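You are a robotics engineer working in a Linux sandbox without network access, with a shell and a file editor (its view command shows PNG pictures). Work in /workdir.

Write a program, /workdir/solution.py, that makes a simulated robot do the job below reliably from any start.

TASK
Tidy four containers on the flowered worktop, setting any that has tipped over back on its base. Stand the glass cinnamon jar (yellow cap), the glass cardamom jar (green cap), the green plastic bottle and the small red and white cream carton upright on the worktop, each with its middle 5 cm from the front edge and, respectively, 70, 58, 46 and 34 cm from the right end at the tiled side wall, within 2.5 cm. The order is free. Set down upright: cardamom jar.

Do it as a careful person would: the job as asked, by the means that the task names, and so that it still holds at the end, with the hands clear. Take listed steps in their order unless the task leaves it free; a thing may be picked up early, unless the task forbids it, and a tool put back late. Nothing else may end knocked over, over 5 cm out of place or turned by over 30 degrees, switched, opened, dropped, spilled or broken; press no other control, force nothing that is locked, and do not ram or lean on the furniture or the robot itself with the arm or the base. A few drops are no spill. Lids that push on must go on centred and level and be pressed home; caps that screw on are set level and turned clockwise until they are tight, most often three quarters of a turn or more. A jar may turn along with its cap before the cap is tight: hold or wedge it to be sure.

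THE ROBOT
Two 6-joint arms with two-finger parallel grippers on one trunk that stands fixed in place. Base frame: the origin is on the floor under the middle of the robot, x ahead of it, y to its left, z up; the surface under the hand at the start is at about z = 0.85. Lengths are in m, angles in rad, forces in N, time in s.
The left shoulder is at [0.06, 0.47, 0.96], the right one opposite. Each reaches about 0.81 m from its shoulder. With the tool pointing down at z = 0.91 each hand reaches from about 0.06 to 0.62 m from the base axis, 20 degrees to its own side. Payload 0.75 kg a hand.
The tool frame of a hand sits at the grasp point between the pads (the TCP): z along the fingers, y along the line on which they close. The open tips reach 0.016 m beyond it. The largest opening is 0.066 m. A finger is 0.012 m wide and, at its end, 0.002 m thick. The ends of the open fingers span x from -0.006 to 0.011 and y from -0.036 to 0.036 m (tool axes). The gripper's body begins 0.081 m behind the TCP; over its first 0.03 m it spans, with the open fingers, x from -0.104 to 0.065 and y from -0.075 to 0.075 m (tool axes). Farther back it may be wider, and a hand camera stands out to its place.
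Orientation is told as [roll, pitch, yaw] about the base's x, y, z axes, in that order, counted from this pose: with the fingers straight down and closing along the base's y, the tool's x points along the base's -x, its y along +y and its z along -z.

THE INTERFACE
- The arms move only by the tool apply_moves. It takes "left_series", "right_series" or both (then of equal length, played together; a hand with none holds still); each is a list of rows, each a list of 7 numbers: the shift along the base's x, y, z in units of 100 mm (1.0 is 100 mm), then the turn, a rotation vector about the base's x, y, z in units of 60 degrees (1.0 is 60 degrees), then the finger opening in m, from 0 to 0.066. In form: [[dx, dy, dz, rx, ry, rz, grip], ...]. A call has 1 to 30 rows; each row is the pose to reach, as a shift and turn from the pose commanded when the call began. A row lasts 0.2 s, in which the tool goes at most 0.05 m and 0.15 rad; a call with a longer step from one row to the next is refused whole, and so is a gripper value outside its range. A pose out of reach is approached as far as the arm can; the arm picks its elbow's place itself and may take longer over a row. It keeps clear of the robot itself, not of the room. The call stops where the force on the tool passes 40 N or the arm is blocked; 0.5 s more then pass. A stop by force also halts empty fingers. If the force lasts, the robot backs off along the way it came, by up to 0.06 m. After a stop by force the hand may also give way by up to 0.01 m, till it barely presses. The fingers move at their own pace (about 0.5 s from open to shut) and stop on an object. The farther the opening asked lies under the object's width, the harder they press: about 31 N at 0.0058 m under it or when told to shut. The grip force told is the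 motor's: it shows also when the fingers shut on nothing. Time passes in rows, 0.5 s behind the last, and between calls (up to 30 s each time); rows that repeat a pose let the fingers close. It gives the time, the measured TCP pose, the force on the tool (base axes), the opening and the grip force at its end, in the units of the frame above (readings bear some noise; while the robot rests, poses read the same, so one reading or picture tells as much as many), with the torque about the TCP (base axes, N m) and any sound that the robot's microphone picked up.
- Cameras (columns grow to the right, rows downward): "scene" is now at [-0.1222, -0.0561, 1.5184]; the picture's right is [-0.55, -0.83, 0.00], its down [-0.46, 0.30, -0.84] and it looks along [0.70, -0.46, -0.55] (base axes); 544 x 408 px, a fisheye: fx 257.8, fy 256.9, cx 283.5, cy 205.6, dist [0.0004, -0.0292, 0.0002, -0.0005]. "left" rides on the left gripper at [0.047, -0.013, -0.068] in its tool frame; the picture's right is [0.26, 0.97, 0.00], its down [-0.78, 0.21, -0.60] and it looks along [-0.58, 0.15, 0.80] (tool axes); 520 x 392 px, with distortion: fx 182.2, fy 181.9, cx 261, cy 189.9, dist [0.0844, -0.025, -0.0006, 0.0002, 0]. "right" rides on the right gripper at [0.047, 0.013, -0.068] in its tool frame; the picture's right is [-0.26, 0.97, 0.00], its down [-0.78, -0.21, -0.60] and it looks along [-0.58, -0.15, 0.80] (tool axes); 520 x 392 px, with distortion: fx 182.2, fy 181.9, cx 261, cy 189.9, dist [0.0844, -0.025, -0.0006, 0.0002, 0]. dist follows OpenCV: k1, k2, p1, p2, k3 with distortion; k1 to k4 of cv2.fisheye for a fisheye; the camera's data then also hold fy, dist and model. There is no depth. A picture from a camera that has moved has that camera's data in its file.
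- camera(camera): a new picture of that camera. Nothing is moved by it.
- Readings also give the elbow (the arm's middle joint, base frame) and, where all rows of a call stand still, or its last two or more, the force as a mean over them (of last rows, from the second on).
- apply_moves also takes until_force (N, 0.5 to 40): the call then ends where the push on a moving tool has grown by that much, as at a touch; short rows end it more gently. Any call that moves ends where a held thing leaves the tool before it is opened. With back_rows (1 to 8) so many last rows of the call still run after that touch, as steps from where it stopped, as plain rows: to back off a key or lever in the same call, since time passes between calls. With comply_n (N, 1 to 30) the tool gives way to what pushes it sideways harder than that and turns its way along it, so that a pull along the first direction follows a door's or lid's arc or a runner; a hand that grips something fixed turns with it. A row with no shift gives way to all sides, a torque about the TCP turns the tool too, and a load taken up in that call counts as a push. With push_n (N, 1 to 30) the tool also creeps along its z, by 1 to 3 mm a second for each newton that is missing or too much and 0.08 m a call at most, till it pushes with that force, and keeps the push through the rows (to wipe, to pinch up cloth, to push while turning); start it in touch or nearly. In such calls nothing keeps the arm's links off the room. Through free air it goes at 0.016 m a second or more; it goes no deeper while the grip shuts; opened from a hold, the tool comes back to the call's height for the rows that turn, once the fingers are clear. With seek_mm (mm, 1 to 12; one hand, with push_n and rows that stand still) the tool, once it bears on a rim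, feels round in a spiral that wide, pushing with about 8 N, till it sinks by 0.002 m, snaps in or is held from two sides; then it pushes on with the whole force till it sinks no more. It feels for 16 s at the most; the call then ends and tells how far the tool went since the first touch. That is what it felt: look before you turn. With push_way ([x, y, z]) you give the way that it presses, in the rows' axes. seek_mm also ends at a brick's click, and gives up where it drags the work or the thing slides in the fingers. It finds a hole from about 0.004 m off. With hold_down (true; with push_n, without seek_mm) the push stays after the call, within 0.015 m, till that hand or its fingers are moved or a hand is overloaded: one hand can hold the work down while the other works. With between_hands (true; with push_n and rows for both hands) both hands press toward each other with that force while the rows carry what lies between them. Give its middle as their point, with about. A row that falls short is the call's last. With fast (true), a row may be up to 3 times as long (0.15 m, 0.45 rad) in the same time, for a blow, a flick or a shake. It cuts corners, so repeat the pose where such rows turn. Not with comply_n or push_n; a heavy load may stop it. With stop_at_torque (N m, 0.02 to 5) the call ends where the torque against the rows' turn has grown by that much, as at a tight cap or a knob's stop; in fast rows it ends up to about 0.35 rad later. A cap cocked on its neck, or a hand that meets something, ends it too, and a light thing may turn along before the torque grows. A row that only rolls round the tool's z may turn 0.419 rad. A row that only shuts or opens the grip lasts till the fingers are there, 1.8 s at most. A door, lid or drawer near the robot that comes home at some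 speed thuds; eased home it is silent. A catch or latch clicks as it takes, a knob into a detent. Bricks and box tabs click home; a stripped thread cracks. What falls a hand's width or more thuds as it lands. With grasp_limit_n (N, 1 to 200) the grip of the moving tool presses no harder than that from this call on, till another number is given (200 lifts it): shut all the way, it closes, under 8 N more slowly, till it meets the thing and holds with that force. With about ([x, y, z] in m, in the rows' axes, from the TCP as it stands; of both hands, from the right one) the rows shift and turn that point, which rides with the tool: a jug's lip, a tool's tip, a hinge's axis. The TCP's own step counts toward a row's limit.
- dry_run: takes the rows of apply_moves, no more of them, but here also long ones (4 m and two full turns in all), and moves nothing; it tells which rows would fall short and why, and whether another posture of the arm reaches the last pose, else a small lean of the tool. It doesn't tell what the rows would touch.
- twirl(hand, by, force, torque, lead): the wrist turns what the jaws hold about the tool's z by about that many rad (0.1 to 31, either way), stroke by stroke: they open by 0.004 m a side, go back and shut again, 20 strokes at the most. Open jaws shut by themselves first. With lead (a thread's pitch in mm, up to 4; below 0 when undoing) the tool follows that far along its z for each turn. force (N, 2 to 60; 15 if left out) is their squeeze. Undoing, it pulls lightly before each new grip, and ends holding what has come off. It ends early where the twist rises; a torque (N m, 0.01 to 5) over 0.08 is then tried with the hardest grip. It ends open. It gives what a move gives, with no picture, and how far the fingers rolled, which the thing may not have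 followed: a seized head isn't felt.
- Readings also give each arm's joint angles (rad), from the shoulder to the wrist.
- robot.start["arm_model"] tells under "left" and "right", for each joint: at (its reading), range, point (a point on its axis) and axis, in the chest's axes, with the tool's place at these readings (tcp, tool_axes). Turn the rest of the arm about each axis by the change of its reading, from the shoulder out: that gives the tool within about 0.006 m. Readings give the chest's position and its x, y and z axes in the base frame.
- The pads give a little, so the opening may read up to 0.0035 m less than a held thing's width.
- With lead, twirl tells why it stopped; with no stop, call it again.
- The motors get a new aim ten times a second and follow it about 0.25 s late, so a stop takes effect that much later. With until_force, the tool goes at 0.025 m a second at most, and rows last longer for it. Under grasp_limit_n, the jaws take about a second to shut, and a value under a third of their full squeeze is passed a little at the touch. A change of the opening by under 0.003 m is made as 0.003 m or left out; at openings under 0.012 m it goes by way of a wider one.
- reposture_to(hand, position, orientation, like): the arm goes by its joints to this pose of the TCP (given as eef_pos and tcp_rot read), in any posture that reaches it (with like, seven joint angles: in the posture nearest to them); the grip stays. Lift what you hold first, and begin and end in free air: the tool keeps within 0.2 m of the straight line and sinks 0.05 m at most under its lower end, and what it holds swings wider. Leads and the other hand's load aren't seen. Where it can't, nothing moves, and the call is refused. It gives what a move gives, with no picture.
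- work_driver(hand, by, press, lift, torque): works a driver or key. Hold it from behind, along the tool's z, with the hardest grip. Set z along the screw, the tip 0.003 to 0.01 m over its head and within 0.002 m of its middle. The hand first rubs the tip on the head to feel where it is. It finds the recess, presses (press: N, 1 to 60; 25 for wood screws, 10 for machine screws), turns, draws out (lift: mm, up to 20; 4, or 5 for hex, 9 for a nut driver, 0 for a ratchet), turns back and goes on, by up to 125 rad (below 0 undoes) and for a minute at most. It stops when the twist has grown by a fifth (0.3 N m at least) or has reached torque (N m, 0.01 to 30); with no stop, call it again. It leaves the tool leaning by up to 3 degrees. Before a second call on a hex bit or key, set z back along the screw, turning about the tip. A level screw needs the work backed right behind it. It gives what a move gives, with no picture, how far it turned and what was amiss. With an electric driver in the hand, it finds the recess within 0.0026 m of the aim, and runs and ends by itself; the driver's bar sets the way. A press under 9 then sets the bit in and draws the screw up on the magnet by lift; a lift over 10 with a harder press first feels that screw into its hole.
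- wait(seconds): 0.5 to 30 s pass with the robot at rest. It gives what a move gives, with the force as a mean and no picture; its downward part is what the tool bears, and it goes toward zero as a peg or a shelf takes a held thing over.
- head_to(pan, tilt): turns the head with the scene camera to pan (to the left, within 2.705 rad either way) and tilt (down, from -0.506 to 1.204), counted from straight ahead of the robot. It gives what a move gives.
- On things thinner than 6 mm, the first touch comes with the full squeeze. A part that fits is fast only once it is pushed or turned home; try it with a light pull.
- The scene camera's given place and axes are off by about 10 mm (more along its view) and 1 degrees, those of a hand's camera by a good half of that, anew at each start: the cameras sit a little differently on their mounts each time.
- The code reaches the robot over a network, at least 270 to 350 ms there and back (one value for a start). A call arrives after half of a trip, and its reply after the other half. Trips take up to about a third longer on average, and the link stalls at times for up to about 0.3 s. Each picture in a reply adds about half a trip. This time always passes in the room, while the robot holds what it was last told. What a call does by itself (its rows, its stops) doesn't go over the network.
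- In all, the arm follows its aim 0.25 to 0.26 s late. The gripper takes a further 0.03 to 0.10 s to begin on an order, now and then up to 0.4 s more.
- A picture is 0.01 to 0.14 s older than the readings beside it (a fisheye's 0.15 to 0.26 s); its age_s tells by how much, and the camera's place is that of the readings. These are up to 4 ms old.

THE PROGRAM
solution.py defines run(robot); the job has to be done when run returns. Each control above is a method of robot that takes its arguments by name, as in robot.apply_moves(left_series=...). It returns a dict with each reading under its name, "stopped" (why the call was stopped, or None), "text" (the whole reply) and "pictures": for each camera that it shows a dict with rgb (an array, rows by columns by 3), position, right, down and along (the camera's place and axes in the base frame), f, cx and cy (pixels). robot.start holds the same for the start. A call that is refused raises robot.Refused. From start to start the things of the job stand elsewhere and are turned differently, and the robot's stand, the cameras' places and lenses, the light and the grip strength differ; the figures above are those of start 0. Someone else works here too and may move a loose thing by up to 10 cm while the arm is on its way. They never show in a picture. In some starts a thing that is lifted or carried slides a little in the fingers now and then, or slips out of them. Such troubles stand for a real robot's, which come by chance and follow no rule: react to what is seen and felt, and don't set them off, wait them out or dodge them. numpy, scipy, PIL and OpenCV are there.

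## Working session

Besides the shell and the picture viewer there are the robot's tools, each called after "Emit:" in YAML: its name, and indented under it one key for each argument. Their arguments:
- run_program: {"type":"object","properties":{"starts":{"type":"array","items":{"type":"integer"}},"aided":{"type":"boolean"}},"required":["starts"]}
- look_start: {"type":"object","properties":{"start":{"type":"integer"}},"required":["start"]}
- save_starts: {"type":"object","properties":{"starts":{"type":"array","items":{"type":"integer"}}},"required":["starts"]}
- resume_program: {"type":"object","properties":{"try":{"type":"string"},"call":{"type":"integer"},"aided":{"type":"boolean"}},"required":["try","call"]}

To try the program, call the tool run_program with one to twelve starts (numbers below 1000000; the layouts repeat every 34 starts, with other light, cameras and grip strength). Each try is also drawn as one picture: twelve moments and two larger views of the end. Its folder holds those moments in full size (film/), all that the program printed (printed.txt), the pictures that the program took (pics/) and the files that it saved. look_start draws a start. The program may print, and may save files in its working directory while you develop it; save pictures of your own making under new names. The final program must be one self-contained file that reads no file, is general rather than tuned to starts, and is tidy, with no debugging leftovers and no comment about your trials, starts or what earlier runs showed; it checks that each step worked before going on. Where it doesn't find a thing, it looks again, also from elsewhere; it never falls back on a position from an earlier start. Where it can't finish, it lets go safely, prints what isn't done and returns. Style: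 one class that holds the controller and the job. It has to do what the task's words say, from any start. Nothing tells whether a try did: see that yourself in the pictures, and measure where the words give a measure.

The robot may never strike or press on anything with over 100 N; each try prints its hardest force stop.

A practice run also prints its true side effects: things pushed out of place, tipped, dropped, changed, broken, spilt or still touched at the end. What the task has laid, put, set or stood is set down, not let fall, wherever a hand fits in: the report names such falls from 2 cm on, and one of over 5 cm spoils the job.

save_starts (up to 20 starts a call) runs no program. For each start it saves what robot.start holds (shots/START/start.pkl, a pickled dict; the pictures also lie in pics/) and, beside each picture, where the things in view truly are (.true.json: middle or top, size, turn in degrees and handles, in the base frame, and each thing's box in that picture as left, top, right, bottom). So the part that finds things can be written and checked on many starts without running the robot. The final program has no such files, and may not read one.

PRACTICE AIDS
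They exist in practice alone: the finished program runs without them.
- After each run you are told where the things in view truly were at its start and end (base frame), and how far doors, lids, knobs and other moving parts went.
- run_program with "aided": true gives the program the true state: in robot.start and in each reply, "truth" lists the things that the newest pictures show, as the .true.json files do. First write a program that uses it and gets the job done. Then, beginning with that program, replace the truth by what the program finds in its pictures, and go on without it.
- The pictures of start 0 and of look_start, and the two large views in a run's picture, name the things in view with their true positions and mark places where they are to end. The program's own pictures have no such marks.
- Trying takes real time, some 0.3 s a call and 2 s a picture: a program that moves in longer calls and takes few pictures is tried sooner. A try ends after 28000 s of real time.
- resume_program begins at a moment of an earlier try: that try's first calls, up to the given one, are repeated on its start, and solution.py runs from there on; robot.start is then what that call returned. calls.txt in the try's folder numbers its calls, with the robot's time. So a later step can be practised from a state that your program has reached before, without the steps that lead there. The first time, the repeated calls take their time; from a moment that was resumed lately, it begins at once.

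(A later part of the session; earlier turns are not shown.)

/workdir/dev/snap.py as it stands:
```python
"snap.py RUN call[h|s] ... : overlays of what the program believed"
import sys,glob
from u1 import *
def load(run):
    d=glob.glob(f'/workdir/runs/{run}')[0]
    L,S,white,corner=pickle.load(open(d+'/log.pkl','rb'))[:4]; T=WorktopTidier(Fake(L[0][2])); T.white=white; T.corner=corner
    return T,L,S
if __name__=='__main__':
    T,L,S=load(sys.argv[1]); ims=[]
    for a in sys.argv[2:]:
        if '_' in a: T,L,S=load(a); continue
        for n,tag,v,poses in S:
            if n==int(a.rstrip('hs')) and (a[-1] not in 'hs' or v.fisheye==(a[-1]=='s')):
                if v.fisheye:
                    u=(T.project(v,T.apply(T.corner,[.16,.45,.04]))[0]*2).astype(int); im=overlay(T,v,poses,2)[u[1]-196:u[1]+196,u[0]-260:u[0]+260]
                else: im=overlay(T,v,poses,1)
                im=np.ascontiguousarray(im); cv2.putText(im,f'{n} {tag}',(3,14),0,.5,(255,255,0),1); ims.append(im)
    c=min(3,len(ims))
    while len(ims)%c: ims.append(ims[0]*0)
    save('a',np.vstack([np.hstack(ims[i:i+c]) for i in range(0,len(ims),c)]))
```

```bash
cd /workdir; sed -n 420,870p dev/core.py
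```

```text
            spots = cv2.goodFeaturesToTrack(first, 400, 0.002, 7, blockSize=9,
                                            mask=(bare & valid).astype(np.uint8))[:, 0]
            matches = []
            for view in others:
                second, valid = pattern(mounted(view, offset))
                found, good, _ = cv2.calcOpticalFlowPyrLK(first, second, spots, None,
                                                          winSize=(21, 21), maxLevel=levels)
                good = (good[:, 0] > 0) & valid[tuple(spots.astype(int).T[::-1])]
                if good.any():
                    matches.append((view, pixels(mounted(home, offset), spots[good]),
                                    pixels(mounted(view, offset), found[good])))
            offset = least_squares(misfit, offset, args=(matches,), x_scale=spread,
                                   loss="soft_l1" if levels == 2 else "cauchy").x
        return self.motion(offset)

    def bare_cloth(self, places, margin):
        """Which places, counted from the corner, lie clear of the edge and the fittings."""
        return (places[..., 0] > margin) & (self.room_gap(places) > margin)

    @staticmethod
    def calibrated(arm):
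        return len(arm.sightings) >= 2

    def calibrate_hand(self, arm, photos):
        """Learn where the hand truly is from where its camera sees the cloth."""
        arm.mount = self.fit_hand_mount(arm, [view.rgb for view in (arm.camera, *photos)])
        for photo in photos:
            pose = self.match_cloth(self.hand_view(arm, photo), tries=3 if arm.sightings else 16)
            if pose is not None:
                arm.sightings.append((photo.joints, pose @ inv(arm.mount)))
                self.fit_arm(arm)

    def fit_hand_mount(self, arm, images):
        """The hand camera's true pose in the tool frame, from the open fingers' outline."""
        points, ahead = [], []
        for side in (-1, 1):
            corners = self.finger_outline(self.opening(arm), side)
            for a, b, count in zip(corners, corners[1:], (12, 4, 14)):
                for share in (np.arange(count) + 1) / (count + 1):
                    points.append(a + share * (b - a))
                    ahead.append(a + (share + 0.01 * side) * (b - a))
        points, camera = np.array(points), arm.camera
        along = self.project(camera, np.array(ahead))[0] - self.project(camera, points)[0]
        outward = along[:, ::-1] * [-1, 1] / norm(along, axis=1, keepdims=True)
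        grey = np.mean(images, axis=(0, 3))

        def contrast(image, pixels, reach):
            outer, inner = (map_coordinates(image, (pixels + way * outward).T[::-1], order=1,
                                            mode="nearest").T for way in (reach, -reach))
            return outer - inner

        def outline(offset):
            return self.project(self.placed(camera, camera.pose @ self.motion(offset)), points)[0]

        def misfit(offset, edges):
            return np.append(((outline(offset) - edges) * outward).sum(axis=1) / 0.3,
                             offset / 0.007)

        shifts = 0.0015 * np.array(list(itertools.product(range(-9, 10), range(-9, 10),
                                                          range(-18, 19))))
        pixels = self.project(camera, points - (shifts @ camera.pose[:3, :3].T)[:, None])[0]
        merit = np.clip(contrast(self.blur(np.log(grey + 10), 1.5), pixels, 3), -0.1, 0.6)
        offset = np.append(shifts[merit.mean(axis=1).argmax()], np.zeros(3))
        for _ in range(3):
            pixels = outline(offset) + np.linspace(-4, 4, 41)[:, None, None] * outward
            sharpest = contrast(self.blur(grey, 0.8), pixels, 1).argmax(axis=0)
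            offset = least_squares(misfit, offset, loss="cauchy", x_scale=0.003,
                                   args=(pixels[sharpest, np.arange(len(points))],)).x
        return camera.pose @ self.motion(offset)

    def open_cloth(self, view):
        """The pixels that neither the robot nor a container covers."""
        covered = np.zeros(view.free.shape, bool)
        for thing in self.found():
            covered |= self.silhouette(view, thing)
        return view.free & ~self.grow(covered, 5 if view.fisheye else 13)

    def map_cloth(self, view):
        """Add a head picture to the map of the cloth and note the small things on it."""
        colours, inside = self.sample(view, np.log(view.rgb + np.float32(15)), self.cells)
        seen = self.sample(view, self.open_cloth(view).astype(np.float32), self.cells)[0] > 0.99
        seen &= inside & self.bare_cloth(self.apply(inv(self.corner), self.cells), 0.008)
        self.cloth_sum[seen] = 0.5 * self.cloth_sum[seen] + colours[seen]
        self.cloth_weight[seen] = 0.5 * self.cloth_weight[seen] + 1
        dark = seen & (self.sample(view, view.dark.astype(np.float32), self.cells)[0] > 0.7)
        self.litter = self.CELL * cv2.distanceTransform((~dark).astype(np.uint8), cv2.DIST_L2, 3)

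    def match_cloth(self, view, tries):
        """The camera pose at which a hand picture agrees with the map, or None."""
        usable = self.open_cloth(view).astype(np.float32)
        guess = view.pose
        for _ in range(tries):
            pose, agreement = guess, 0
            for sigma, stride in ((10, 5), (5, 3), (2.5, 2), (1.5, 1)):
                pose, agreement = self.align(self.placed(view, pose), usable, guess, sigma, stride)
            if agreement > 0.83:
                return pose
            guess = view.pose @ self.rotation(self.random.normal(0, 0.04, 3))
        return None

    def align(self, view, usable, guess, sigma, stride):
        """Gauss-Newton steps on the camera pose at one level of detail."""
        cells, weight = self.cells[::stride, ::stride], self.blur(self.cloth_weight, 0.4 * stride)
        cloth = self.blur(self.cloth_sum, 0.4 * stride) / (weight[..., None] + 1e-6)
        cloth, mapped = cloth[::stride, ::stride], self.cloth_weight[::stride, ::stride] > 0
        image = np.log(self.blur(view.rgb, 0.6 + 0.6 * stride) + 15)
        prior = np.diag(np.repeat([0.01, 0.05], 3) ** -2.0)

        def detail(colours, mask):
            fine, coarse = (self.blur(colours * mask[..., None], s)
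                            / (self.blur(mask, s)[..., None] + 1e-6)
                            for s in (sigma / stride, 4 * sigma / stride))
            return fine - coarse

        for _ in range(2 + stride):
            seen, inside = self.sample(view, np.dstack([image, usable]), cells)
            rays = cells - view.pose[:3, 3]
            sharp = (rays ** 2).sum(axis=-1) < -0.007 * view.focal[0] * rays[..., 2]
            mask = inside & mapped & sharp & (seen[..., 3] > 0.99)
            inner = ~self.grow(~mask, 3)
            if inner.sum() * stride ** 2 < 1500:
                return view.pose, 0
            a, b = detail(seen[..., :3], mask), detail(cloth, mask)
            a *= b[inner].std() / a[inner].std()
            dx, dy = (slope[inner] for slope in
                      np.gradient((a + b) / 2, self.CELL * stride, axis=(0, 1)))
            rays = (rays[inner] @ self.corner[:3, :3])[:, None]
            slope = np.stack([dx, dy, -(dx * rays[..., 0] + dy * rays[..., 1]) / rays[..., 2]], -1)
            axes = self.corner[:3, :3].T
            jacobian = np.dstack([slope @ axes, np.cross(rays, slope) @ axes]).reshape(-1, 6)
            error = (a - b)[inner].ravel()
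            noise = max(1.5 * np.median(abs(error)), 0.01)
            weighted = jacobian.T / ((noise ** 2 + (error / 4) ** 2) * 40 * (sigma / stride) ** 2)
            step = 1.2 * np.linalg.solve(
                weighted @ jacobian + prior,
                weighted @ error - prior @ self.difference(view.pose, guess))
            view.pose = self.nudged(view.pose, step)
        return view.pose, np.corrcoef(a[inner].ravel(), b[inner].ravel())[0, 1]

    def nudged(self, pose, six, about=(0, 0, 0)):
        """The pose shifted and turned, in base axes, about one of its own points."""
        pivot = self.apply(pose, about)
        return self.shift(pivot) @ self.motion(six) @ self.shift(-pivot) @ pose

    def fit_arm(self, arm):
        """Fit the offsets of joints, shoulder and tool to the sightings."""
        joints, poses = (np.array(column) for column in zip(*arm.sightings))
        noise = np.repeat([0.001, 0.004], 3)
        spread = np.array([.02, .01, .01, .05, .05, .03, *[.006] * 6, *[.003] * 3, *[.01] * 3])

        def misfit(error):
            model = self.tool_pose(Record(**{**vars(arm), "error": error}), joints)
            return np.append(self.difference(model, poses) / noise, error / spread)

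        arm.error = least_squares(misfit, arm.error, x_scale=spread, loss="soft_l1", f_scale=2).x

    # ---------------------------------------------------- finding the containers

    def found(self, but=None):
        return [thing for thing in self.things if thing.pose is not None and thing is not but]

    @staticmethod
    def upright(pose):
        return pose[2, 2] > 0.9

    def paint(self, view, thing, pose, zoom=1):
        """Draw a container: the rows and columns of its box, and the look of each pixel."""
        pixels, inside = self.project(view, self.apply(pose, thing.rings))
        pixels = (pixels + 0.5) * zoom - 0.5
        size = np.array(view.rgb.shape[1::-1]) * zoom
        low = np.clip(pixels.min(axis=(0, 1)).astype(int), 0, size - 1)
        high = np.clip(pixels.max(axis=(0, 1)).astype(int) + 2, low + 1, size)
        looks = np.zeros((high - low)[::-1], np.uint8)
        if inside.any():
            corners = ((pixels - low) * 16).astype(np.int32)
            eye = (view.pose[:3, 3] - pose[:3, 3]) @ pose[:3, 2]
            heights = thing.sections[:, 0]
            for k in np.argsort(-np.maximum(heights[:-1] - eye, eye - heights[1:])):
                if thing.looks[k]:
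                    hull = cv2.convexHull(corners[k:k + 2].reshape(-1, 2))
                    cv2.fillConvexPoly(looks, hull, thing.looks[k], shift=4)
        return np.arange(low[1], high[1])[:, None] // zoom, np.arange(low[0], high[0]) // zoom, looks

    def silhouette(self, view, thing):
        rows, columns, looks = self.paint(view, thing, thing.pose)
        mask = np.zeros(view.rgb.shape[:2], bool)
        mask[rows, columns] = looks > 0
        return mask

    def support(self, views, thing, pose):
        """The evidence for a container at this pose."""
        return sum(view.evidence[self.paint(view, thing, pose, view.zoom)].sum() / view.zoom ** 2
                   for view in views)

    def shows(self, views, thing, pose):
        """Whether the container's vivid parts are seen at this pose; None if they are hidden."""
        evidence = area = 0.0
        for view in views:
            rows, columns, looks = self.paint(view, thing, pose, view.zoom)
            weights = self.VIVID[looks] / view.zoom ** 2
            evidence += (weights * view.evidence[rows, columns, looks]).sum()
            area += (weights * view.area[rows, columns]).sum()
        return bool(evidence > 0) if area > 1.5 else None

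    def refine(self, views, thing, pose):
        """The best pose near this one that rests on the worktop in the same way."""
        def moved(x):
            return self.nudged(pose, np.array([x[0], x[1], 0, 0, 0, 20 * x[2]]),
                               (0, 0, 0.8 * thing.key[1]))

        def cost(x):
            drift = 20 * norm(x) + 1000 * max(norm(x[:2]) - 0.025, 0)
            return drift - self.support(views, thing, moved(x))

        return moved(self.descend(cost, np.zeros(3)))

    @staticmethod
    def descend(cost, best):
        for reach in (0.007, -0.003):
            simplex = np.vstack([best, best + reach * np.eye(len(best))])
            best = minimize(cost, best, method="Nelder-Mead", options=dict(
                initial_simplex=simplex, xatol=2e-4, fatol=np.inf, maxfev=120)).x
        return best

    def guesses(self, view, thing):
        """Standing and lying poses that put the container's key colour on a patch of it."""
        look, height = thing.key
        patches = self.blur(view.evidence[..., self.LOOKS.index(look)] > 0,
                            2 if view.fisheye else 6)
        peaks = (patches > 0.2) & (patches == cv2.dilate(patches, np.ones((15, 15), np.uint8)))
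        centres = cv2.connectedComponentsWithStats(self.grow(peaks, 7).astype(np.uint8))[3][1:]
        half, radius = np.linspace(0, np.pi, 12, endpoint=False), thing.sections[:, 2].max()
        for pixel in centres:
            for tilt, level, yaws in ((0, height, half[::2]), (np.pi / 2, radius, half),
                                      (np.pi / 2, radius, half + np.pi)):
                poses = (self.shift(self.on_level(view, pixel, level)[0]) @ self.turn("z", yaws)
                         @ self.turn("x", tilt) @ self.shift([0, 0, -height]))
                poses = [pose for pose in poses if self.on_worktop(thing, pose)]
                if poses:
                    yield poses

    def on_worktop(self, thing, pose):
        return self.bare_cloth(self.apply(inv(self.corner) @ pose, thing.middle), 0)

    def locate(self, views, thing):
        """Where the views show the container; its last pose if that is hidden; or None."""
        def merit(pose):
            return self.support(views, thing, pose) - self.differs(thing, pose)

        starts = [max(poses, key=merit) for view in views for poses in self.guesses(view, thing)]
        last = [] if thing.pose is None else [thing.pose]
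        poses = [self.refine(views, thing, start)
                 for start in sorted(starts, key=merit)[-4:] + last]
        poses = [pose for pose in poses if self.shows(views, thing, pose) and merit(pose) > 0]
        hidden = [pose for pose in last if self.shows(views, thing, pose) is None]
        return max(poses or hidden, key=merit, default=None)

    def differs(self, thing, pose):
        """Whether a pose is clearly another than the container's last one."""
        ends = np.outer([0, 2], thing.middle)
        return (thing.pose is None or pose is None or
                norm(self.apply(pose, ends) - self.apply(thing.pose, ends), axis=1).max() > 0.02)

    def without(self, view, thing):
        """The view with a container blanked out."""
        rest = ~self.grow(self.silhouette(view, thing), 3)
        return Record(**{**vars(view), "area": view.area * rest,
                         "evidence": view.evidence * rest[..., None]})

    def update(self, views):
        """Locate the containers, each in what the former leave; True if none has changed."""
        unchanged = True
        for thing in self.things:
            pose = self.locate(views, thing)
            unchanged &= not self.differs(thing, pose)
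            thing.pose = pose
            if pose is not None:
                views = [self.without(view, thing) for view in views]
        return unchanged

    def watch_others(self, view, busy):
        """Follow the containers that have been moved while the hand is busy with one."""
        view = self.without(view, busy)
        for thing in self.found(but=busy):
            if self.shows([view], thing, thing.pose) is False:
                pose = self.locate([view], thing)
                if pose is not None and self.differs(thing, pose):
                    thing.pose, self.in_doubt = pose, True
            view = self.without(view, thing)

    def survey(self):
        """Look at the worktop with the arms clear; if anything is new, with the hands too."""
        self.park()
        view = self.scene_view()
        if not self.update([view]) or self.in_doubt:
            if not self.cloth_weight.any():
                self.map_cloth(view)
            views = [view for arm in self.arms for view in self.look_around(arm)]
            view = self.scene_view()
            self.update([view, *views])
            self.in_doubt = not all(map(self.calibrated, self.arms))
        self.map_cloth(view)

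    def look_around(self, arm):
        """Hand pictures from high over the worktop; the first ones calibrate the hand."""
        inward = -np.sign(arm.shoulder[1, 3])
        photos = []
        for ahead, aside, up, lean, roll in self.LOOKOUTS:
            places = [[ahead, inward * aside, up + extra] for extra in (0, 0.05, 0.1, 0.15)]
            choices = self.solve(arm, arm.shoulder @ self.shift(places) @ self.turn("y", lean)
                                 @ self.turn("z", inward * roll) @ self.TOOL_DOWN)
            clear = self.possible(choices[None]) & (self.arm_gap(arm, choices) > 0.045)
            if clear.any() and self.travel(arm, choices[clear][0]):
                photos.append(self.hand_photo(arm))
        self.park()
        if not self.calibrated(arm):
            self.calibrate_hand(arm, photos)
        return [self.hand_view(arm, photo) for photo in photos if self.calibrated(arm)]

    def check_hold(self, arm):
        """Measure how the held container sits; it slides and swivels along the pads most easily."""
        thing = arm.held
        hand, scene = self.hand_view(arm, self.hand_photo(arm)), self.scene_view()
        tool = hand.pose @ inv(arm.mount)
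        stiffness = np.array([200, 600, 200, 900, 400, 900])
        nearness = (0.14 / max(hand.pose[2, 3] - self.TOP, 0.14)) ** 2

        def seated(x):
            return tool @ self.nudged(arm.hold, x * np.repeat([1, 15], 3), (0, 0, thing.grip_at))

        def cost(x):
            return (norm(stiffness * x) - nearness * self.support([hand], thing, seated(x))
                    - 2 * self.support([scene], thing, seated(x)))

        starts = 0.01 * np.array(list(itertools.product(range(-2, 3), [0], range(-1, 3),
                                                        [0], range(-4, 5), [0])))
        fits = [self.descend(cost, start) for start in [np.zeros(6), *sorted(starts, key=cost)[:3]]]
        thing.pose = seated(self.descend(cost, min(fits, key=cost)))
        arm.hold = inv(tool) @ thing.pose
        self.watch_others(scene, thing)

    # ---------------------------------------------------------------- kinematics

    def read_pose(self, side):
        turn = Rotation.from_euler("xyz", self.state[side + "_tcp_rot"]).as_rotvec()
        return self.shift(self.state[side + "_eef_pos"]) @ self.rotation(turn) @ self.TOOL_DOWN

    def opening(self, arm):
        return self.state[arm.side + "_gripper_width"]

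    def upward_force(self, arm):
        return self.state[arm.side + "_ft_force"][2]

    def joints(self, arm):
        return self.solve_links(arm, inv(arm.shoulder) @ self.read_pose(arm.side))

    def chain(self, arm, joints):
        """Poses of the elbow, the wrist and the tool, seen from the shoulder."""
        q = np.moveaxis(joints, -1, 0)
        upper, fore, hand = (self.shift([0, 0, length]) for length in arm.links)
        elbow = self.turn("z", q[0]) @ self.turn("y", q[1]) @ upper
        wrist = elbow @ self.turn("y", q[2]) @ fore
        tool = wrist @ self.turn("z", q[3]) @ self.turn("y", q[4]) @ self.turn("z", q[5]) @ hand
        return elbow, wrist, tool

    def solve_links(self, arm, tool):
        """The inverse of chain; out of reach, the elbow comes out straight."""
        upper, fore, hand = arm.links
        x, y, z = np.moveaxis(tool[..., :3, 3] - hand * tool[..., :3, 2], -1, 0)
        heading = np.arctan2(y, x)
        bend = np.arccos(np.clip((x * x + y * y + z * z - upper ** 2 - fore ** 2)
                                 / (2 * upper * fore), -1, 1))
        lean = (np.arctan2(np.hypot(x, y), z)
                - np.arctan2(fore * np.sin(bend), upper + fore * np.cos(bend)))
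        m = self.turn("y", -lean - bend) @ self.turn("z", -heading) @ tool
        return np.stack([heading, lean, bend, np.arctan2(m[..., 1, 2], m[..., 0, 2]),
                         np.arccos(np.clip(m[..., 2, 2], -1, 1)),
                         np.arctan2(m[..., 2, 1], -m[..., 2, 0])], axis=-1)

    def tool_pose(self, arm, joints=None):
        """Where the tool truly is at these joint readings (or at the present ones)."""
        joints = self.joints(arm) if joints is None else joints
        return (arm.shoulder @ self.motion(arm.error[6:12])
                @ self.chain(arm, joints + arm.error[:6])[2] @ self.motion(arm.error[12:]))

    def solve(self, arm, pose):
        """The joint readings at which the tool truly has this pose."""
        tool = (inv(arm.shoulder @ self.motion(arm.error[6:12])) @ pose
                @ inv(self.motion(arm.error[12:])))
        return self.solve_links(arm, tool) - arm.error[:6]

    # -------------------------------------------------------------------- motion

    def command(self, arm, steps, **options):
        """Play shifts and turns; True if the arm was neither stopped nor short of reach."""
        rows = [[*(10 * step[:3]).tolist(), *(3 / np.pi * step[3:]).tolist(), arm.grip]
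                for step in steps]
        self.state = self.robot.apply_moves(**{arm.side + "_series": rows}, **options)
        if self.state["stopped"] or "out of reach" in self.state["text"]:
            arm.lag = np.zeros(6)
            return False
        return True

    def set_grip(self, arm, opening, squeeze=200):
        arm.grip = opening
        self.command(arm, np.zeros((4, 6)), grasp_limit_n=squeeze)

    def lead(self, arm, path, friction):
        """The commands that make the soft joints, which trail by their friction, follow a path."""
        reach = norm(self.chain(arm, path)[1][:, :2, 3], axis=1)
        commands = [path[0] + arm.lag]
        for joints, step, radius in zip(path[1:], np.diff(path, axis=0), reach):
            rising = np.array([0.004, -0.002, 0.003, 0.004, 0.005, 0.005])
            falling = -np.array([0.003, 0.006 + 0.06 * radius, 0.012, 0.004, 0.004, 0.005])
            share = friction * self.ramp(abs(step), 0.0002, 0.002)
            arm.lag = arm.lag + share * (np.where(step > 0, rising, falling) - arm.lag)
            commands.append(joints + arm.lag)
        return np.array(commands)

    @staticmethod
    def resample(path, marks, wanted):
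        return np.column_stack([np.interp(wanted, marks, column) for column in path.T])

    def subdivide(self, path, step):
        marks = np.append(0, np.cumsum(abs(np.diff(path, axis=0)).max(axis=1) + 1e-9))
        return self.resample(path, marks, np.linspace(0, marks[-1], int(marks[-1] / step) + 2))

    def follow(self, arm, path, speed, friction=1.0):
        """Move through these joint readings, easing in and out; True if all went well."""
        path = self.subdivide(np.vstack([self.joints(arm), path]), 0.03)
        path = self.lead(arm, path, friction)
        poses = self.chain(arm, path)[2]
        steps = norm(self.difference(poses[1:], poses[:-1]).reshape(-1, 2, 3), axis=2)
        marks = np.append(0, np.cumsum((steps / speed).max(axis=1) + 1e-9))
        ends = np.linspace(0, marks[-1], int(marks[-1] / 24) + 2)
        for begin, end in zip(ends, ends[1:]):
            rows = np.arange(int(end - begin) + 3)
            pace = np.minimum(np.minimum(rows + 1, rows[::-1] + 1), 3)
            shares = np.concatenate([[0], np.cumsum(pace) / pace.sum(), [1, 1, 1]])
            poses = self.chain(arm, self.resample(path, marks, begin + (end - begin) * shares))[2]
            if not self.command(arm, self.difference(poses[1:], poses[0])):
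                return False
        return True

    def line(self, arm, pose):
        """Joint readings along the straight way from the tool's pose to this one."""
        start = self.tool_pose(arm)
        way = self.difference(pose, start)
        return self.solve(arm, np.array([self.nudged(start, way * share)
                                         for share in np.linspace(0, 1, 9)]))
```

```bash
cd /workdir; sed -n 870,1320p dev/core.py
```

```text
    def reach(self, arm, pose, within=np.inf):
        """Go straight to a pose, then take up what the joints fell short by."""
        path = self.line(arm, pose)
        if not self.possible(path, slack=0.04) or not self.follow(arm, path, self.GENTLE):
            return False
        for _ in range(3):
            if norm(self.difference(pose, self.tool_pose(arm))[:3]) < within:
                break
            joints = self.joints(arm)
            wanted = np.where(abs(path[-1] - joints) > 0.0025, path[-1], joints)
            if not self.follow(arm, wanted, self.GENTLE, friction=0.4):
                return False
        return True

    def travel(self, arm, goal):
        """Take the empty hand to these joint readings by a clear way."""
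        start = self.joints(arm)
        if abs(goal - start).max() < 0.08:
            return True
        shares = self.random.uniform(0, 1, (150, 1))
        vias = (start + shares * (goal - start) + [0, -0.3, 0, 0, 0, 0]
                + self.random.normal(0, 0.3, (150, 6)))
        vias = np.clip(vias, self.JOINT_LOW + self.JOINT_EASE, self.JOINT_HIGH - self.JOINT_EASE)
        vias = np.vstack([(start + goal) / 2, vias])
        lengths = norm(vias - start, axis=1) + norm(vias - goal, axis=1)
        wanted = min(0.04, self.arm_gap(arm, np.array([start, goal])).min() - 0.002)
        best, widest = None, min(wanted, self.LEAST_GAP) - 0.001
        for via in vias[np.argsort(lengths)]:
            path = self.subdivide(np.array([start, via, goal]), 0.04)
            gap = self.arm_gap(arm, path, over_top=0).min()
            if gap > widest:
                best, widest = path, gap
            if gap >= wanted:
                break
        return best is not None and self.follow(arm, best, self.FREE)

    def park(self):
        """Raise both hands out of the head camera's view of the worktop."""
        for arm in self.arms:
            if not self.travel(arm, self.PARKED):
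                self.withdraw(arm)
                self.travel(arm, self.PARKED)

    def backed_off(self, pose, distance):
        """Tool poses back along the fingers and upward, in the plane between the pads."""
        up = np.array([0, 0, 1]) - pose[..., 2:3, 1] * pose[..., :3, 1]
        way = up - pose[..., :3, 2]
        way = way / norm(way, axis=-1, keepdims=True)
        return self.shift(np.multiply.outer(distance, way)) @ pose

    def withdraw(self, arm):
        pose = self.tool_pose(arm)
        return any(self.reach(arm, self.backed_off(pose, distance))
                   for distance in (self.HOVER, self.NEAR))

    # ------------------------------------------------------------------ planning

    def balls(self, arm, joints, opening):
        """Centres and radii of balls that cover the hand and the arm."""
        finger = self.FINGER_BALLS + [0, opening / 2, 0, 0]
        camera = [*self.apply(arm.camera.pose, [0, 0, -0.008]), 0.017]
        hand = np.vstack([finger, finger * [1, -1, 1, 1], self.BODY_BALLS, camera])
        elbow, wrist, _ = self.chain(arm, joints + arm.error[:6])
        back = np.outer(np.linspace(0, -0.25, 7), [0, 0, 1])
        centres = [self.apply(self.tool_pose(arm, joints), hand[:, :3]),
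                   self.apply(arm.shoulder @ wrist, back), self.apply(arm.shoulder @ elbow, back)]
        return np.concatenate(centres, axis=-2), np.append(hand[:, 3], [0.038] * 2 * len(back))

    @staticmethod
    def signed(excess):
        """Distance from a solid, given by how far a point exceeds it along each axis."""
        return norm(np.maximum(excess, 0), axis=0) + np.minimum(np.max(excess, axis=0), 0)

    def room_gap(self, places):
        places = places[..., None, :]
        excess = np.maximum(self.KEEP_OUT[:, 0] - places, places - self.KEEP_OUT[:, 1])
        return self.signed(np.moveaxis(excess, -1, 0)).min(axis=-1)

    def thing_gap(self, thing, pose, points):
        """Distances of points from a container; rough for those that are far from it."""
        points = self.apply(inv(pose), points)
        gaps = norm(points - thing.middle, axis=-1) - thing.middle[2] - 0.01
        near = gaps < 0.09
        x, y, z = points[near].T[..., None]
        low, high = thing.sections[:-1].T, thing.sections[1:].T
        share = self.ramp(z, low[0], high[0] + 1e-9)
        wide, deep = (low[k] + share * (high[k] - low[k]) for k in (1, 2))
        if thing.square:
            sideways = self.signed([abs(x) - wide, abs(y) - deep])
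        else:
            sideways = np.hypot(x, y) * (1 - 1 / (np.hypot(x / wide, y / deep) + 1e-9))
        gaps[near] = self.signed([sideways, np.maximum(low[0] - z, z - high[0])]).min(axis=-1)
        return gaps

    def gap(self, points, but=None):
        """Distances of points from the room and the containers."""
        gaps = [self.thing_gap(thing, thing.pose, points) for thing in self.found(but)]
        return np.min([self.room_gap(self.apply(inv(self.corner), points)), *gaps], axis=0)

    def arm_gap(self, arm, joints, opening=OPEN, but=None, over_top=0.025):
        """The arm's least distance from anything; the worktop may be nearer by over_top."""
        centres, radii = self.balls(arm, joints, opening)
        height = centres[..., 2] - radii - self.TOP
        height = np.where(height > self.LEAST_GAP, height + over_top, height)
        return np.minimum(self.gap(centres, but) - radii, height).min(axis=-1)

    def littered(self, points):
        """For each list of points, how nearly (0 to 1) it brushes small things on the cloth."""
        x, y, z = np.moveaxis(self.apply(inv(self.corner), points), -1, 0)
        aside = map_coordinates(self.litter, [x / self.CELL, y / self.CELL], order=0,
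                                mode="nearest")
        return self.ramp(np.maximum(aside, z - self.LITTER_HEIGHT), 0.008, 0).max(axis=-1)

    def possible(self, path, slack=0.0):
        """Whether paths (along the first axis) keep within the joints' ranges, without jumps."""
        inside = (path > self.JOINT_LOW - slack) & (path < self.JOINT_HIGH + slack)
        return inside.all(axis=(0, -1)) & (abs(np.diff(path, axis=0)) < 0.7).all(axis=(0, -1))

    def strain(self, path, slack=0.0):
        """The cost of paths for coming near the joints' limits."""
        room = np.minimum(path - self.JOINT_LOW, self.JOINT_HIGH - path)
        cost = (self.ramp(room, self.JOINT_EASE, 0) ** 2).max(axis=0).sum(axis=-1)
        return np.where(self.possible(path, slack), cost, np.inf)

    def crowding(self, gaps, least=LEAST_GAP):
        """The cost of paths for these gaps along them."""
        cost = self.ramp(gaps, self.EASY_GAP, 0) ** 2
        return np.where(gaps.min(axis=0) > least, 2 * (cost.max(axis=0) + cost.mean(axis=0)),
                        np.inf)

    def access(self, arm, thing, tools):
        """The cost of bringing the open hand to each of these poses, or away from it."""
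        paths = self.solve(arm, self.backed_off(tools, np.linspace(0, self.HOVER, 6)))
        cost = self.strain(paths)
        able = np.isfinite(cost)
        if able.any():
            cost[able] += self.crowding(self.arm_gap(arm, paths[:, able], but=thing))
            cost[able] += self.littered(self.balls(arm, paths[0, able], self.OPEN)[0])
        return cost

    def grips(self, arm, thing):
        """Usable grips as (cost, the tool's pose in the container's frame), the best first.

        A lying container is best taken with the hand leaning halfway toward its cap:
        the hand then leans as far the other way once the container stands.
        """
        if self.upright(thing.pose):
            sides = np.arange(0, 360, 90 if thing.square else 30)
            leans, best = (0, 20, 40, 60), 10
        else:
            sides, leans, best = (0,), (40, 45, 55, 65, 75, 85), 45
        choices = np.radians(list(itertools.product(sides, leans, (-90, 90))))
        side, lean, roll = choices.T
        grips = (self.shift([0, 0, thing.grip_at]) @ self.turn("z", side)
                 @ self.turn("x", np.pi - lean) @ self.turn("z", roll) @ inv(self.shift(self.PAD)))
        cost = self.access(arm, thing, thing.pose @ grips) + abs(lean - np.radians(best))
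        centres, radii = self.balls(arm, self.solve(arm, thing.pose @ grips), self.OPEN)
        body = (self.thing_gap(thing, thing.pose, centres) - radii)[:, 2 * len(self.FINGER_BALLS):]
        cost[body.min(axis=1) < 0.008] = np.inf
        cost += self.random.uniform(0, 0.5 * thing.failures, len(cost))
        return [(cost[k], grips[k]) for k in np.argsort(cost) if np.isfinite(cost[k])]

    def righting(self, pose):
        """The shortest turn that stands a container up."""
        axis = np.cross(pose[:3, 2], [0, 0, 1])
        return axis / (norm(axis) + 1e-12) * np.arccos(np.clip(pose[2, 2], -1, 1))

    def stood(self, pose, spot, spin):
        """The pose after righting it, spinning it about the vertical and moving it to a spot."""
        return (self.shift(spot) @ self.turn("z", spin) @ self.rotation(self.righting(pose))
                @ self.shift(-pose[:3, 3]) @ pose)

    def routes(self, thing, spot, spin):
        """Ways (time, way, pose) to bring a container upright over a spot, and their costs."""
        time = np.linspace(0, 1, 29)[:, None]
        timings = ((0, .6, .4, 1, .5, 1), (0, 1, 0, 1, 0, 1), (0, .5, 0, .5, .5, 1),
                   (.4, 1, 0, .6, 0, 1))
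        detours = [(0, 0)] + [(size * np.cos(angle), size * np.sin(angle))
                              for size in (0.06, 0.14) for angle in np.arange(8) * np.pi / 4]
        pivots = (0,) if self.upright(thing.pose) else (0.3 * thing.grip_at, thing.grip_at)
        ways = np.array([[*timing, *detour, rise, pivot] for timing, detour, rise, pivot
                         in itertools.product(timings, detours, (0, 0.02, 0.06, 0.14), pivots)])
        tilting, spinning, moving = (self.ramp(time, ways[:, k], ways[:, k + 1]) for k in (0, 2, 4))
        detour, rise = ways[:, 6:8], ways[:, 8]
        pivot = self.apply(thing.pose, np.outer(ways[:, 9], [0, 0, 1]))
        poses = (self.turn("z", spin * spinning)
                 @ self.rotation(tilting[..., None] * self.righting(thing.pose))
                 @ self.shift(-pivot) @ thing.pose)
        poses[..., :2, 3] += (pivot[:, :2] + moving[..., None] * (spot - pivot)[:, :2]
                              + np.sin(np.pi * time)[..., None] * detour)
        lowest = (poses[..., 2, :3] @ thing.rings.reshape(-1, 3).T).min(axis=-1)
        poses[..., 2, 3] = (self.TOP + self.CARRY_HEIGHT - lowest
                            + rise * self.ramp(np.minimum(time, 1 - time), 0, 0.15))

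        return poses, 4 * norm(detour, axis=1) + 30 * rise + self.hazard(thing, poses)

    def hazard(self, thing, poses):
        """The cost of ways on which a container that slips could go over the edge."""
        poses = inv(self.corner) @ poses
        foot, axis = poses[..., :2, 3], poses[..., :2, 2]
        lean = norm(axis, axis=-1)
        forward, aside = np.moveaxis(axis, -1, 0) / (lean + 1e-9)
        landing = foot[..., 0] + forward * (thing.middle[2] + 0.02) - thing.rolls * abs(aside)
        cost = 3 * (self.ramp(landing, 0.06, -0.02) * self.ramp(lean, 0.15, 0.35)).mean(axis=0)
        if thing.heavy:
            # Held by its neck, a heavy thing trails its base: pull it lengthwise only.
            step = np.diff(foot, axis=0)
            cost += 12 * (norm(step, axis=-1) * lean[1:] - (step * axis[1:]).sum(axis=-1)).sum(0)
        return cost

    def plan_carry(self, arm, thing, grip, spot, budget=np.inf, slack=0.0):
        """The best way, within the budget, to stand a gripped container on a spot, or None."""
        spins = np.radians(np.arange(-180, 181, 15))
        ends = self.access(arm, thing, self.stood(thing.pose, spot, spins) @ grip)
        ends += 0.4 * abs(spins)
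        heights = thing.sections[:, 0]
        skin = self.resample(thing.rings.reshape(len(heights), -1), heights,
                             np.linspace(0, heights[-1], 9)).reshape(-1, 3)
        touching = min(self.gap(self.apply(thing.pose, skin), thing).min(), self.LEAST_GAP)
        best = None
        for k in np.argsort(ends)[:8]:
            if ends[k] >= budget:
                break
            poses, costs = self.routes(thing, spot, spins[k])
            paths = self.solve(arm, poses @ grip)
            costs += ends[k] + self.strain(paths, slack)
            for way in np.argsort(costs):
                if costs[way] >= budget:
                    break
                points = self.apply(poses[:, way], skin)
                cost = costs[way] + self.crowding(self.gap(points, thing).min(axis=1),
                                                  touching - 0.002)
                if cost < budget:
                    gaps = self.arm_gap(arm, paths[:, way], thing.grip_width, thing)
                    cost += self.crowding(gaps) + 1.5 * self.littered(points).max()
                if cost < budget:
                    best = Record(cost=cost, path=paths[:, way])
                    budget = cost - 0.1
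        return best

    def plan(self, thing, spot):
        """The best arm and grip with which to stand a container on a spot, or None."""
        outline = self.apply(self.shift(spot), thing.rings * [0.7, 0.7, 1])
        if self.gap(outline, thing).min() < self.LEAST_GAP:
            return None
        options = [(cost, arm, grip) for arm in filter(self.calibrated, self.arms)
                   for cost, grip in self.grips(arm, thing)[:8]]
        best, budget = None, 12.0
        for cost, arm, grip in sorted(options, key=lambda option: option[0]):
            carry = self.plan_carry(arm, thing, grip, spot, budget - cost)
            if carry:
                best = Record(thing=thing, spot=spot, arm=arm, grip=grip, cost=cost + carry.cost)
                budget = best.cost - 0.1
        return best

    def spare_spots(self, thing):
        """Free places behind the row where a container can stand for a while, the nearest first."""
        spots = self.grid(self.corner, np.arange(0.12, 0.3, 0.05), np.arange(0.15, 0.86, 0.05))
        spots = spots.reshape(-1, 3)
        room = self.gap(spots + [0, 0, 0.03], thing)
        away = norm(spots - self.apply(thing.pose, [0, 0, thing.grip_at]), axis=1)
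        cost = away + norm(spots - thing.goal, axis=1) - 4 * np.minimum(room, 0.12)
        foot = self.apply(self.shift(spots), np.vstack([thing.rings[0], thing.rings[0] / 2]))
        usable = (room > 0.06) & (self.littered(foot) == 0)
        if self.upright(thing.pose):
            usable &= norm(spots - thing.pose[:3, 3], axis=1) > 0.08
        return spots[usable][np.argsort(cost[usable])][:4]

    def next_move(self):
        """The next move: to a goal where that is possible, otherwise to a spare spot."""
        waiting = sorted((thing for thing in self.found() if not self.done(thing)),
                         key=lambda thing: (thing.failures // 2, -thing.from_wall))
        moves = []
        for thing in waiting:
            move = self.plan(thing, thing.goal)
            if move and move.cost < 3:
                return move
            moves += [move] if move else []
        if moves:
            return min(moves, key=lambda move: move.cost)
        for thing in sorted(waiting, key=lambda thing: self.upright(thing.pose)):
            for spot in self.spare_spots(thing):
                move = self.plan(thing, spot)
                if move:
                    return move
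        return None

    # ------------------------------------------------------------------- the job

    def miss(self, thing):
        return norm((self.apply(thing.pose, thing.middle) - thing.goal)[:2])

    def done(self, thing):
        return (thing.pose is not None and self.upright(thing.pose)
                and self.miss(thing) < self.NEAR_ENOUGH)

    def still_there(self, arm, thing):
        """Measure the container from close by; False if it is no longer where it was."""
        views = [self.hand_view(arm, self.hand_photo(arm)), self.scene_view()]
        pose = self.refine(views, thing, thing.pose)
        if self.differs(thing, pose) or not self.shows(views, thing, pose):
            return False
        if self.upright(pose) and not thing.square:
            pose[:3, :3] = thing.pose[:3, :3]
        thing.pose = pose
        self.watch_others(views[1], thing)
        return True

    def pick(self, move):
        """Close in on the container, looking at each stop, and grip it; True if it is held."""
        arm, thing = move.arm, move.thing

        def stop(distance):
            return self.backed_off(thing.pose @ move.grip, distance)

        if not self.travel(arm, self.solve(arm, stop(self.HOVER))):
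            return False
        self.reach(arm, stop(self.HOVER))
        for distance in (self.NEAR, 0.0):
            if not self.still_there(arm, thing):
                return False
            clear = self.arm_gap(arm, self.line(arm, stop(distance)), but=thing).min() > 0
            if not clear or not self.reach(arm, stop(distance), within=0.0025):
                return False
        self.set_grip(arm, 0.0, thing.squeeze)
        if not self.gripping(arm, thing):
            return False
        # The pads centre and square up what they close on.
        slip = self.difference(inv(self.tool_pose(arm)) @ thing.pose @ move.grip, np.eye(4))
        arm.held, arm.hold = thing, self.motion(slip * [1, 0, 1, 0, 1, 0]) @ inv(move.grip)
        return True

    def gripping(self, arm, thing):
        return abs(self.opening(arm) - thing.grip_width + 0.002) < 0.008

    def replan_carry(self, arm, spot):
        """A way on for the held container; if none stands it quite upright, one that nearly does."""
        thing, tool = arm.held, self.tool_pose(arm)
        pose = tool @ arm.hold
        turn = self.righting(pose)
        for tilt in (0, 0.15, 0.3):
            allowed = np.append(np.zeros(3), turn * min(tilt / (norm(turn) + 1e-9), 1))
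            thing.pose = self.nudged(pose, allowed)
            way = self.plan_carry(arm, thing, inv(thing.pose) @ tool, spot, slack=0.03)
            if way:
                return Record(path=way.path, tilt=tilt)
        return None

    def carry(self, arm, spot):
        """Bring the held container upright over the spot; True once it is seen to be so."""
        thing = arm.held
        for _ in range(4):
            way = self.replan_carry(arm, spot)
            if way is None:
                return False
            self.follow(arm, way.path, self.LADEN)
            if self.opening(arm) < 0.008:
                thing.pose, arm.held = self.settled(thing, self.tool_pose(arm) @ arm.hold), None
                return False
            self.check_hold(arm)
            if (norm(self.righting(thing.pose)) < way.tilt + 0.1
                    and norm((thing.pose[:3, 3] - spot)[:2]) < 0.025):
                above = self.stood(thing.pose, spot + [0, 0, 0.008], 0.0)
                return way.tilt > 0 or self.reach(arm, above @ inv(arm.hold), within=0.003)
        return False

    def clearance(self, arm):
        """The held container's height over the worktop."""
        return self.apply(self.tool_pose(arm) @ arm.hold, arm.held.rings)[..., 2].min() - self.TOP

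    def set_down(self, arm):
        """Lower the held container until the worktop is felt to bear it, then ease off."""
        down = np.tile([0, 0, -0.0025, 0, 0, 0], (3, 1))
        self.reach(arm, self.shift([0, 0, -self.clearance(arm)]) @ self.tool_pose(arm))
        least = min(self.upward_force(arm), 10)
        for _ in range(10):
            height, force = self.clearance(arm), self.upward_force(arm)
            least = min(least, force)
            if height < -0.009 or force - least > 6 + 1000 * np.clip(height, 0, 0.01):
                self.command(arm, -down)
                break
            if not self.command(arm, down):
                break
        arm.held.pose = self.settled(arm.held, self.tool_pose(arm) @ arm.hold)
        arm.held = None

    def settled(self, thing, pose):
        """The standing or lying pose on the worktop that is nearest to this one."""
        foot = [*pose[:2, 3], self.TOP]
        if self.upright(pose):
            return self.stood(pose, foot, 0.0)
        return (self.shift(foot) @ self.turn("z", np.arctan2(pose[0, 2], -pose[1, 2]))
                @ self.turn("x", np.pi / 2) @ self.shift([0, thing.sections[:, 2].max(), 0]))

    def let_go(self, arm):
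        """Put down whatever the hand still holds, open it and draw it back."""
        if arm.held is not None:
            self.set_down(arm)
        if arm.grip != self.OPEN:
            self.set_grip(arm, self.OPEN)
        if self.arm_gap(arm, self.joints(arm), over_top=0) < self.EASY_GAP:
            self.withdraw(arm)

    def perform(self, move):
        if not (self.pick(move) and self.carry(move.arm, move.spot)):
            move.thing.failures += 1
            self.in_doubt = True
        self.let_go(move.arm)

    def tidy(self):
        for arm in self.arms:
            self.follow(arm, self.PARKED, self.FREE)
        if not self.measure_worktop():
            print("The worktop's front edge and side wall were not found.")
            return
        self.survey()
        for _ in range(self.MOST_MOVES):
            move = self.next_move()
            if move is None:
                return
            self.perform(move)
            self.survey()

    def report(self):
        for thing in self.things:
            if thing.pose is None:
                print(f"Not done: the {thing.name} was not found.")
            elif not self.upright(thing.pose):
                print(f"Not done: the {thing.name} is not upright.")
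            else:
                print(f"{'Done' if self.done(thing) else 'Not done'}: the {thing.name} stands "
                      f"{100 * self.miss(thing):.1f} cm from its place.")

    def run(self):
        try:
            self.tidy()
        except self.robot.Refused as refusal:
            print(f"Stopped, as the robot refused a call: {refusal}")
            for arm in self.arms:
                if arm.grip != self.OPEN:
                    self.let_go(arm)
        self.report()


def run(robot):
    WorktopTidier(robot).run()
```

```bash
cd /workdir; cat dev/plan_test.py; cat dev/recorder.py; cat dev/ed.py; cat tr.sh
```

```text
from snap import *
import json
from u2 import truepose
exec(open('recorder.py').read())
def world(s):
    T=WorktopTidier(Fake(pickle.load(open(f'../shots/{s}/start.pkl','rb')))); tr={}
    for f in glob.glob(f'../shots/{s}/**/*.true.json',recursive=True):
        j=json.load(open(f)); tr.update({t['name']:t for t in (j if isinstance(j,list) else j['things'])})
    w=tr['front worktop']; w=w.get('top') or w.get('centre'); T.corner=T.shift([w[0]-.125,w[1]-.92,.85])
    T.cells = T.grid(T.corner, np.arange(0, 0.49, T.CELL), np.arange(0, 1.15, T.CELL)); c=T.cells-T.corner[:3,3]
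    dark=sum(np.hypot((c[...,0]-x)/.009,(c[...,1]-y)/.016)<1 for x,y in ((.22,.75),(.22,.58),(.301,.38)))>0
    T.litter=T.CELL*cv2.distanceTransform((~dark).astype(np.uint8),cv2.DIST_L2,3)
    for th,d in zip(T.things,((.158,.379,.025),(.22,.2,.0665),(.141,.722,.0215),(.14,.568,.0215))):
        th.goal=T.apply(T.corner,[.05,th.from_wall,0]); th.pose=truepose(T,th,tr.get(_N[th.name]) or dict(centre=T.apply(T.corner,d),yaw=-90,tilt=0 if th.square else 90))
    for a in T.arms: a.sightings=[0,0]
    return T
def skin(T,th,p):
    h=th.sections[:,0]; return T.apply(p,T.resample(th.rings.reshape(len(h),-1),h,np.linspace(0,h[-1],12)).reshape(-1,3))
def shove(T,th,rng,drop):
    for _ in range(200):
        a=rng.uniform(0,7); d=rng.uniform(.03,.1); p=th.pose
        if drop:
            p=T.settled(th,p@T.turn('x',1.5*T.upright(p))); d=rng.uniform(0,.12)
        p=T.nudged(p,np.r_[d*np.cos(a),d*np.sin(a),0,0,0,rng.normal(0,.9 if drop else .1)],th.middle)
        if T.gap(skin(T,th,p),th).min()>.002 and T.apply(inv(T.corner)@p,th.middle)[0]>.03: th.pose=p; return
def trial(seed,verbose=False):
    rng=np.random.default_rng(seed); s=[*range(34),34,68][seed%36]; T=world(s); out=[]; mode=seed//36%3; when=rng.integers(4); t0=time.process_time()
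    for i in range(9):
        m=T.next_move()
        if m and mode and i==when: shove(T,m.thing,rng,mode==2); out.append('*'); m=T.next_move()
        if not m: break
        if verbose: print([ (t.name[:5],_mm(T.apply(inv(T.corner)@t.pose,t.middle)),round(np.degrees(np.arctan2(t.pose[1,0],t.pose[0,0])))) for t in T.things])
        c=T.plan_carry(m.arm,m.thing,m.grip,m.spot); m.thing.pose=T.settled(m.thing,T.tool_pose(m.arm,c.path[-1])@inv(m.grip))
        out.append(f"{m.thing.name[:3]}{m.arm.side[0].upper()}{np.degrees(np.arccos(-m.grip[2,2])):.0f}{'' if m.spot is m.thing.goal else 's'}:{m.cost:.1f}")
    left=[(t.name[:5],_mm(T.apply(inv(T.corner)@t.pose,t.middle)),round(np.degrees(np.arctan2(t.pose[1,0],t.pose[0,0])))) for t in T.things if not T.done(t)]
    return T,f"{seed} L{s} "+' '.join(out)+f" cpu{time.process_time()-t0:.0f}"+(f' STUCK {left} {T.corner[:2,3]}' if left else '')
if __name__=='__main__':
    for seed in range(*map(int,sys.argv[1:4])): print(trial(seed)[1],flush=True)


# ---- development recorder
import pickle, time, traceback
class _Rec:
    def __init__(s, robot):
        s._r = robot; s.start = robot.start; s.Refused = robot.Refused; s.log = [('start', {}, robot.start)]; s.truth = {}
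    def __getattr__(s, name):
        def f(**k):
            o = getattr(s._r, name)(**k); s.log.append((name, k, o))
            if o.get('pictures'):
                for t in o.get('truth') or []: s.truth[t['name']] = t
            extra = [l for l in o['text'].split('\n') if name != 'camera' and not l.startswith(('t:', 'left_', 'right_', 'chest', 'head pan', 'stops so far', 'left joints', 'right joints'))]
            if extra: s.say('  !!', name, extra)
            return o
        return f
    def say(s, *a):
        open('trace.txt', 'a').write(f"[{len(s.log)-1}] " + ' '.join(str(x) for x in a) + '\n')
_N = {'green bottle': 'washing-up liquid', 'cream carton': 'single cream carton', 'cinnamon jar': 'spice jar', 'cardamom jar': 'cardamom jar'}
def _mm(a): return np.round(np.asarray(a) * 1000).astype(int).tolist()
def _desc(T, r, th):
    if th.pose is None: return th.name + ' None'
    h = {'green bottle': .1125, 'cream carton': .0665}.get(th.name, .05)
    c = T.apply(th.pose, [0, 0, h]); yaw = np.degrees(np.arctan2(th.pose[1, 0], th.pose[0, 0])); tilt = np.degrees(np.arccos(np.clip(th.pose[2, 2], -1, 1)))
    s = f"{th.name.split()[0]} {_mm(c)} y{yaw:.0f} t{tilt:.0f}"
    t = r.truth.get(_N[th.name])
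    if t:
        per = 360 if tilt > 45 else 90 if th.square else 180
        s += f" (err {_mm(c - t['centre'])} y{(yaw - t['yaw'] + per / 2) % per - per / 2:.0f} t{t['tilt']})"
    return s.replace(', ', ',')
def _hook(T, r):
    def wrap(name, after):
        f = getattr(T, name)
        def g(*a, **k):
            t = time.process_time(); o = f(*a, **k); m = after(o, *a, **k)
            if m is not None: r.say(name, m, '' if time.process_time() - t < 2 else f'cpu {time.process_time() - t:.0f}')
            return o
        setattr(T, name, g)
    T.snaps = []; ag = [0]
    def snap(v, tag): T.snaps.append((len(r.log) - 1, tag, Record(**{k: x for k, x in vars(v).items() if k not in ('evidence', 'area', 'dark')}), [t.pose for t in T.things]))
    last = {}
    ags = []
    wrap('align', lambda o, *a: ag.__setitem__(0, o[1]))
    wrap('match_cloth', lambda o, v, **k: ags.append(round(float(ag[0]), 2)))
    wrap('hand_view', lambda o, *a: last.__setitem__('hand', o))
    wrap('look_around', lambda o, arm: ([snap(v, 'look') for v in o], None if len(o) == 4 else f'{arm.side} only {len(o)}')[1])
    def cal(o, arm, photos):
        d = abs(np.array([T.difference(T.tool_pose(arm, q), p) for q, p in arm.sightings] or [np.zeros(6)])); m = f"{arm.side} {ags} resid {d[:, :3].max() * 1e3:.1f} mm {d[:, 3:].max() * 1e3:.0f} mrad"; ags.clear(); return m
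    wrap('calibrate_hand', cal)
    cl = []
    wrap('clearance', lambda o, arm: cl.append(f"{o * 1e3:.0f}:{T.upward_force(arm):.0f}"))
    wrap('set_down', lambda o, arm: (' '.join(cl), cl.clear())[0])
    wrap('replan_carry', lambda o, *a: 'NONE' if o is None else f'tilt {o.tilt}' if o.tilt else None)
    wrap('scene_view', lambda o: last.__setitem__('scene', o))
    q = lambda v, th: '-' if th.pose is None else 'e%.0f' % T.support([v], th, th.pose)
    wrap('measure_worktop', lambda o: f"{o} {_mm(T.corner[:2, 3]) if o else ''} {_mm(T.corner[1, 0]) if o else ''} mount {_mm(T.difference(T.head_mount, np.eye(4)))}")
    wrap('survey', lambda o: (snap(last['scene'], 'survey'), ' | '.join(_desc(T, r, t) + ' ' + q(last['scene'], t) for t in T.things if new(t)))[1])
    def new(t):
        o = last.get(t.name); last[t.name] = t.pose
        return T.differs(t, o)
    wrap('next_move', lambda o: 'none' if o is None else f"{o.thing.name} {o.arm.side} cost {o.cost:.2f} spot {_mm(o.spot[:2])} lean {np.degrees(np.arccos(-o.grip[2, 2])):.0f} t={T.state['t']}")
    def both(th, tag):
        snap(last['hand'], tag); snap(last['scene'], tag)
        return f"{_desc(T, r, th)} {q(last['hand'], th)} {q(last['scene'], th)}"
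    wrap('still_there', lambda o, arm, th: f"{o} " + both(th, 'near'))
    wrap('check_hold', lambda o, arm: both(arm.held, 'held') + f" tcp in thing {_mm(inv(arm.hold)[:3, 3])} lean {np.degrees(np.arccos(-arm.hold[2, 2])):.0f} w {T.opening(arm)}" if arm.held else 'lost')
    wrap('set_grip', lambda o, arm, *a, **k: f"{T.opening(arm)} {T.state[arm.side + '_gripper_force']} N")
    wrap('reach', lambda o, arm, pose, within=9: f"{o} off {_mm(T.difference(T.tool_pose(arm), pose)[:3])} z {T.tool_pose(arm)[2, 3]:.4f} F {T.state[arm.side + '_ft_force']}" if (VERBOSE and (within < 1 or arm.held)) or not o or norm(T.difference(T.tool_pose(arm), pose)[:3]) > within + .0015 else None)
    for n in ('pick', 'carry', 'travel', 'withdraw'): wrap(n, lambda o, *a, **k: None if o else 'FAILED')
VERBOSE = False
def run(robot):
    r = _Rec(robot); T = WorktopTidier(r); _hook(T, r)
    try: T.run()
    except Exception: r.say(traceback.format_exc()); raise
    finally:
        r.say('end t', T.state['t'], 'cpu', round(time.process_time()))
        pickle.dump((r.log, T.snaps, T.white, T.corner, [(a.mount, a.error) for a in T.arms], T.litter), open('log.pkl', 'wb'))
s=open('/workdir/dev/core.py').read()
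def rep(a,b):
    global s
    assert s.count(a)==1,(s.count(a),a)
    s=s.replace(a,b)
def method(name,new):
    "replace a whole method"
    global s
    import re
    m=re.search(r'(    @staticmethod\n)?    def '+name+r'\(.*?(?=\n\n    (?:def |@|# ---)|\n\n\ndef )',s,re.S); assert m,name
    s=s[:m.start()]+new.strip('\n')+s[m.end():] if new.strip() else s[:m.start()]+s[m.end()+2:]
def done(): open('/workdir/dev/core.py','w').write(s)
#!/bin/bash
# brief trace
for d in "$@"; do echo "== $d"; grep -v -e "still_there True" -e "set_grip" -e "next_move none" /workdir/runs/$d/trace.txt | sed -E 's/ spot \[[^]]*\]//; s/ t=[0-9.]+//; s/tcp in thing/at/; s/, /,/g' | awk '/survey/ && ++n==1 {next} {print}' | cut -c1-230; done
```

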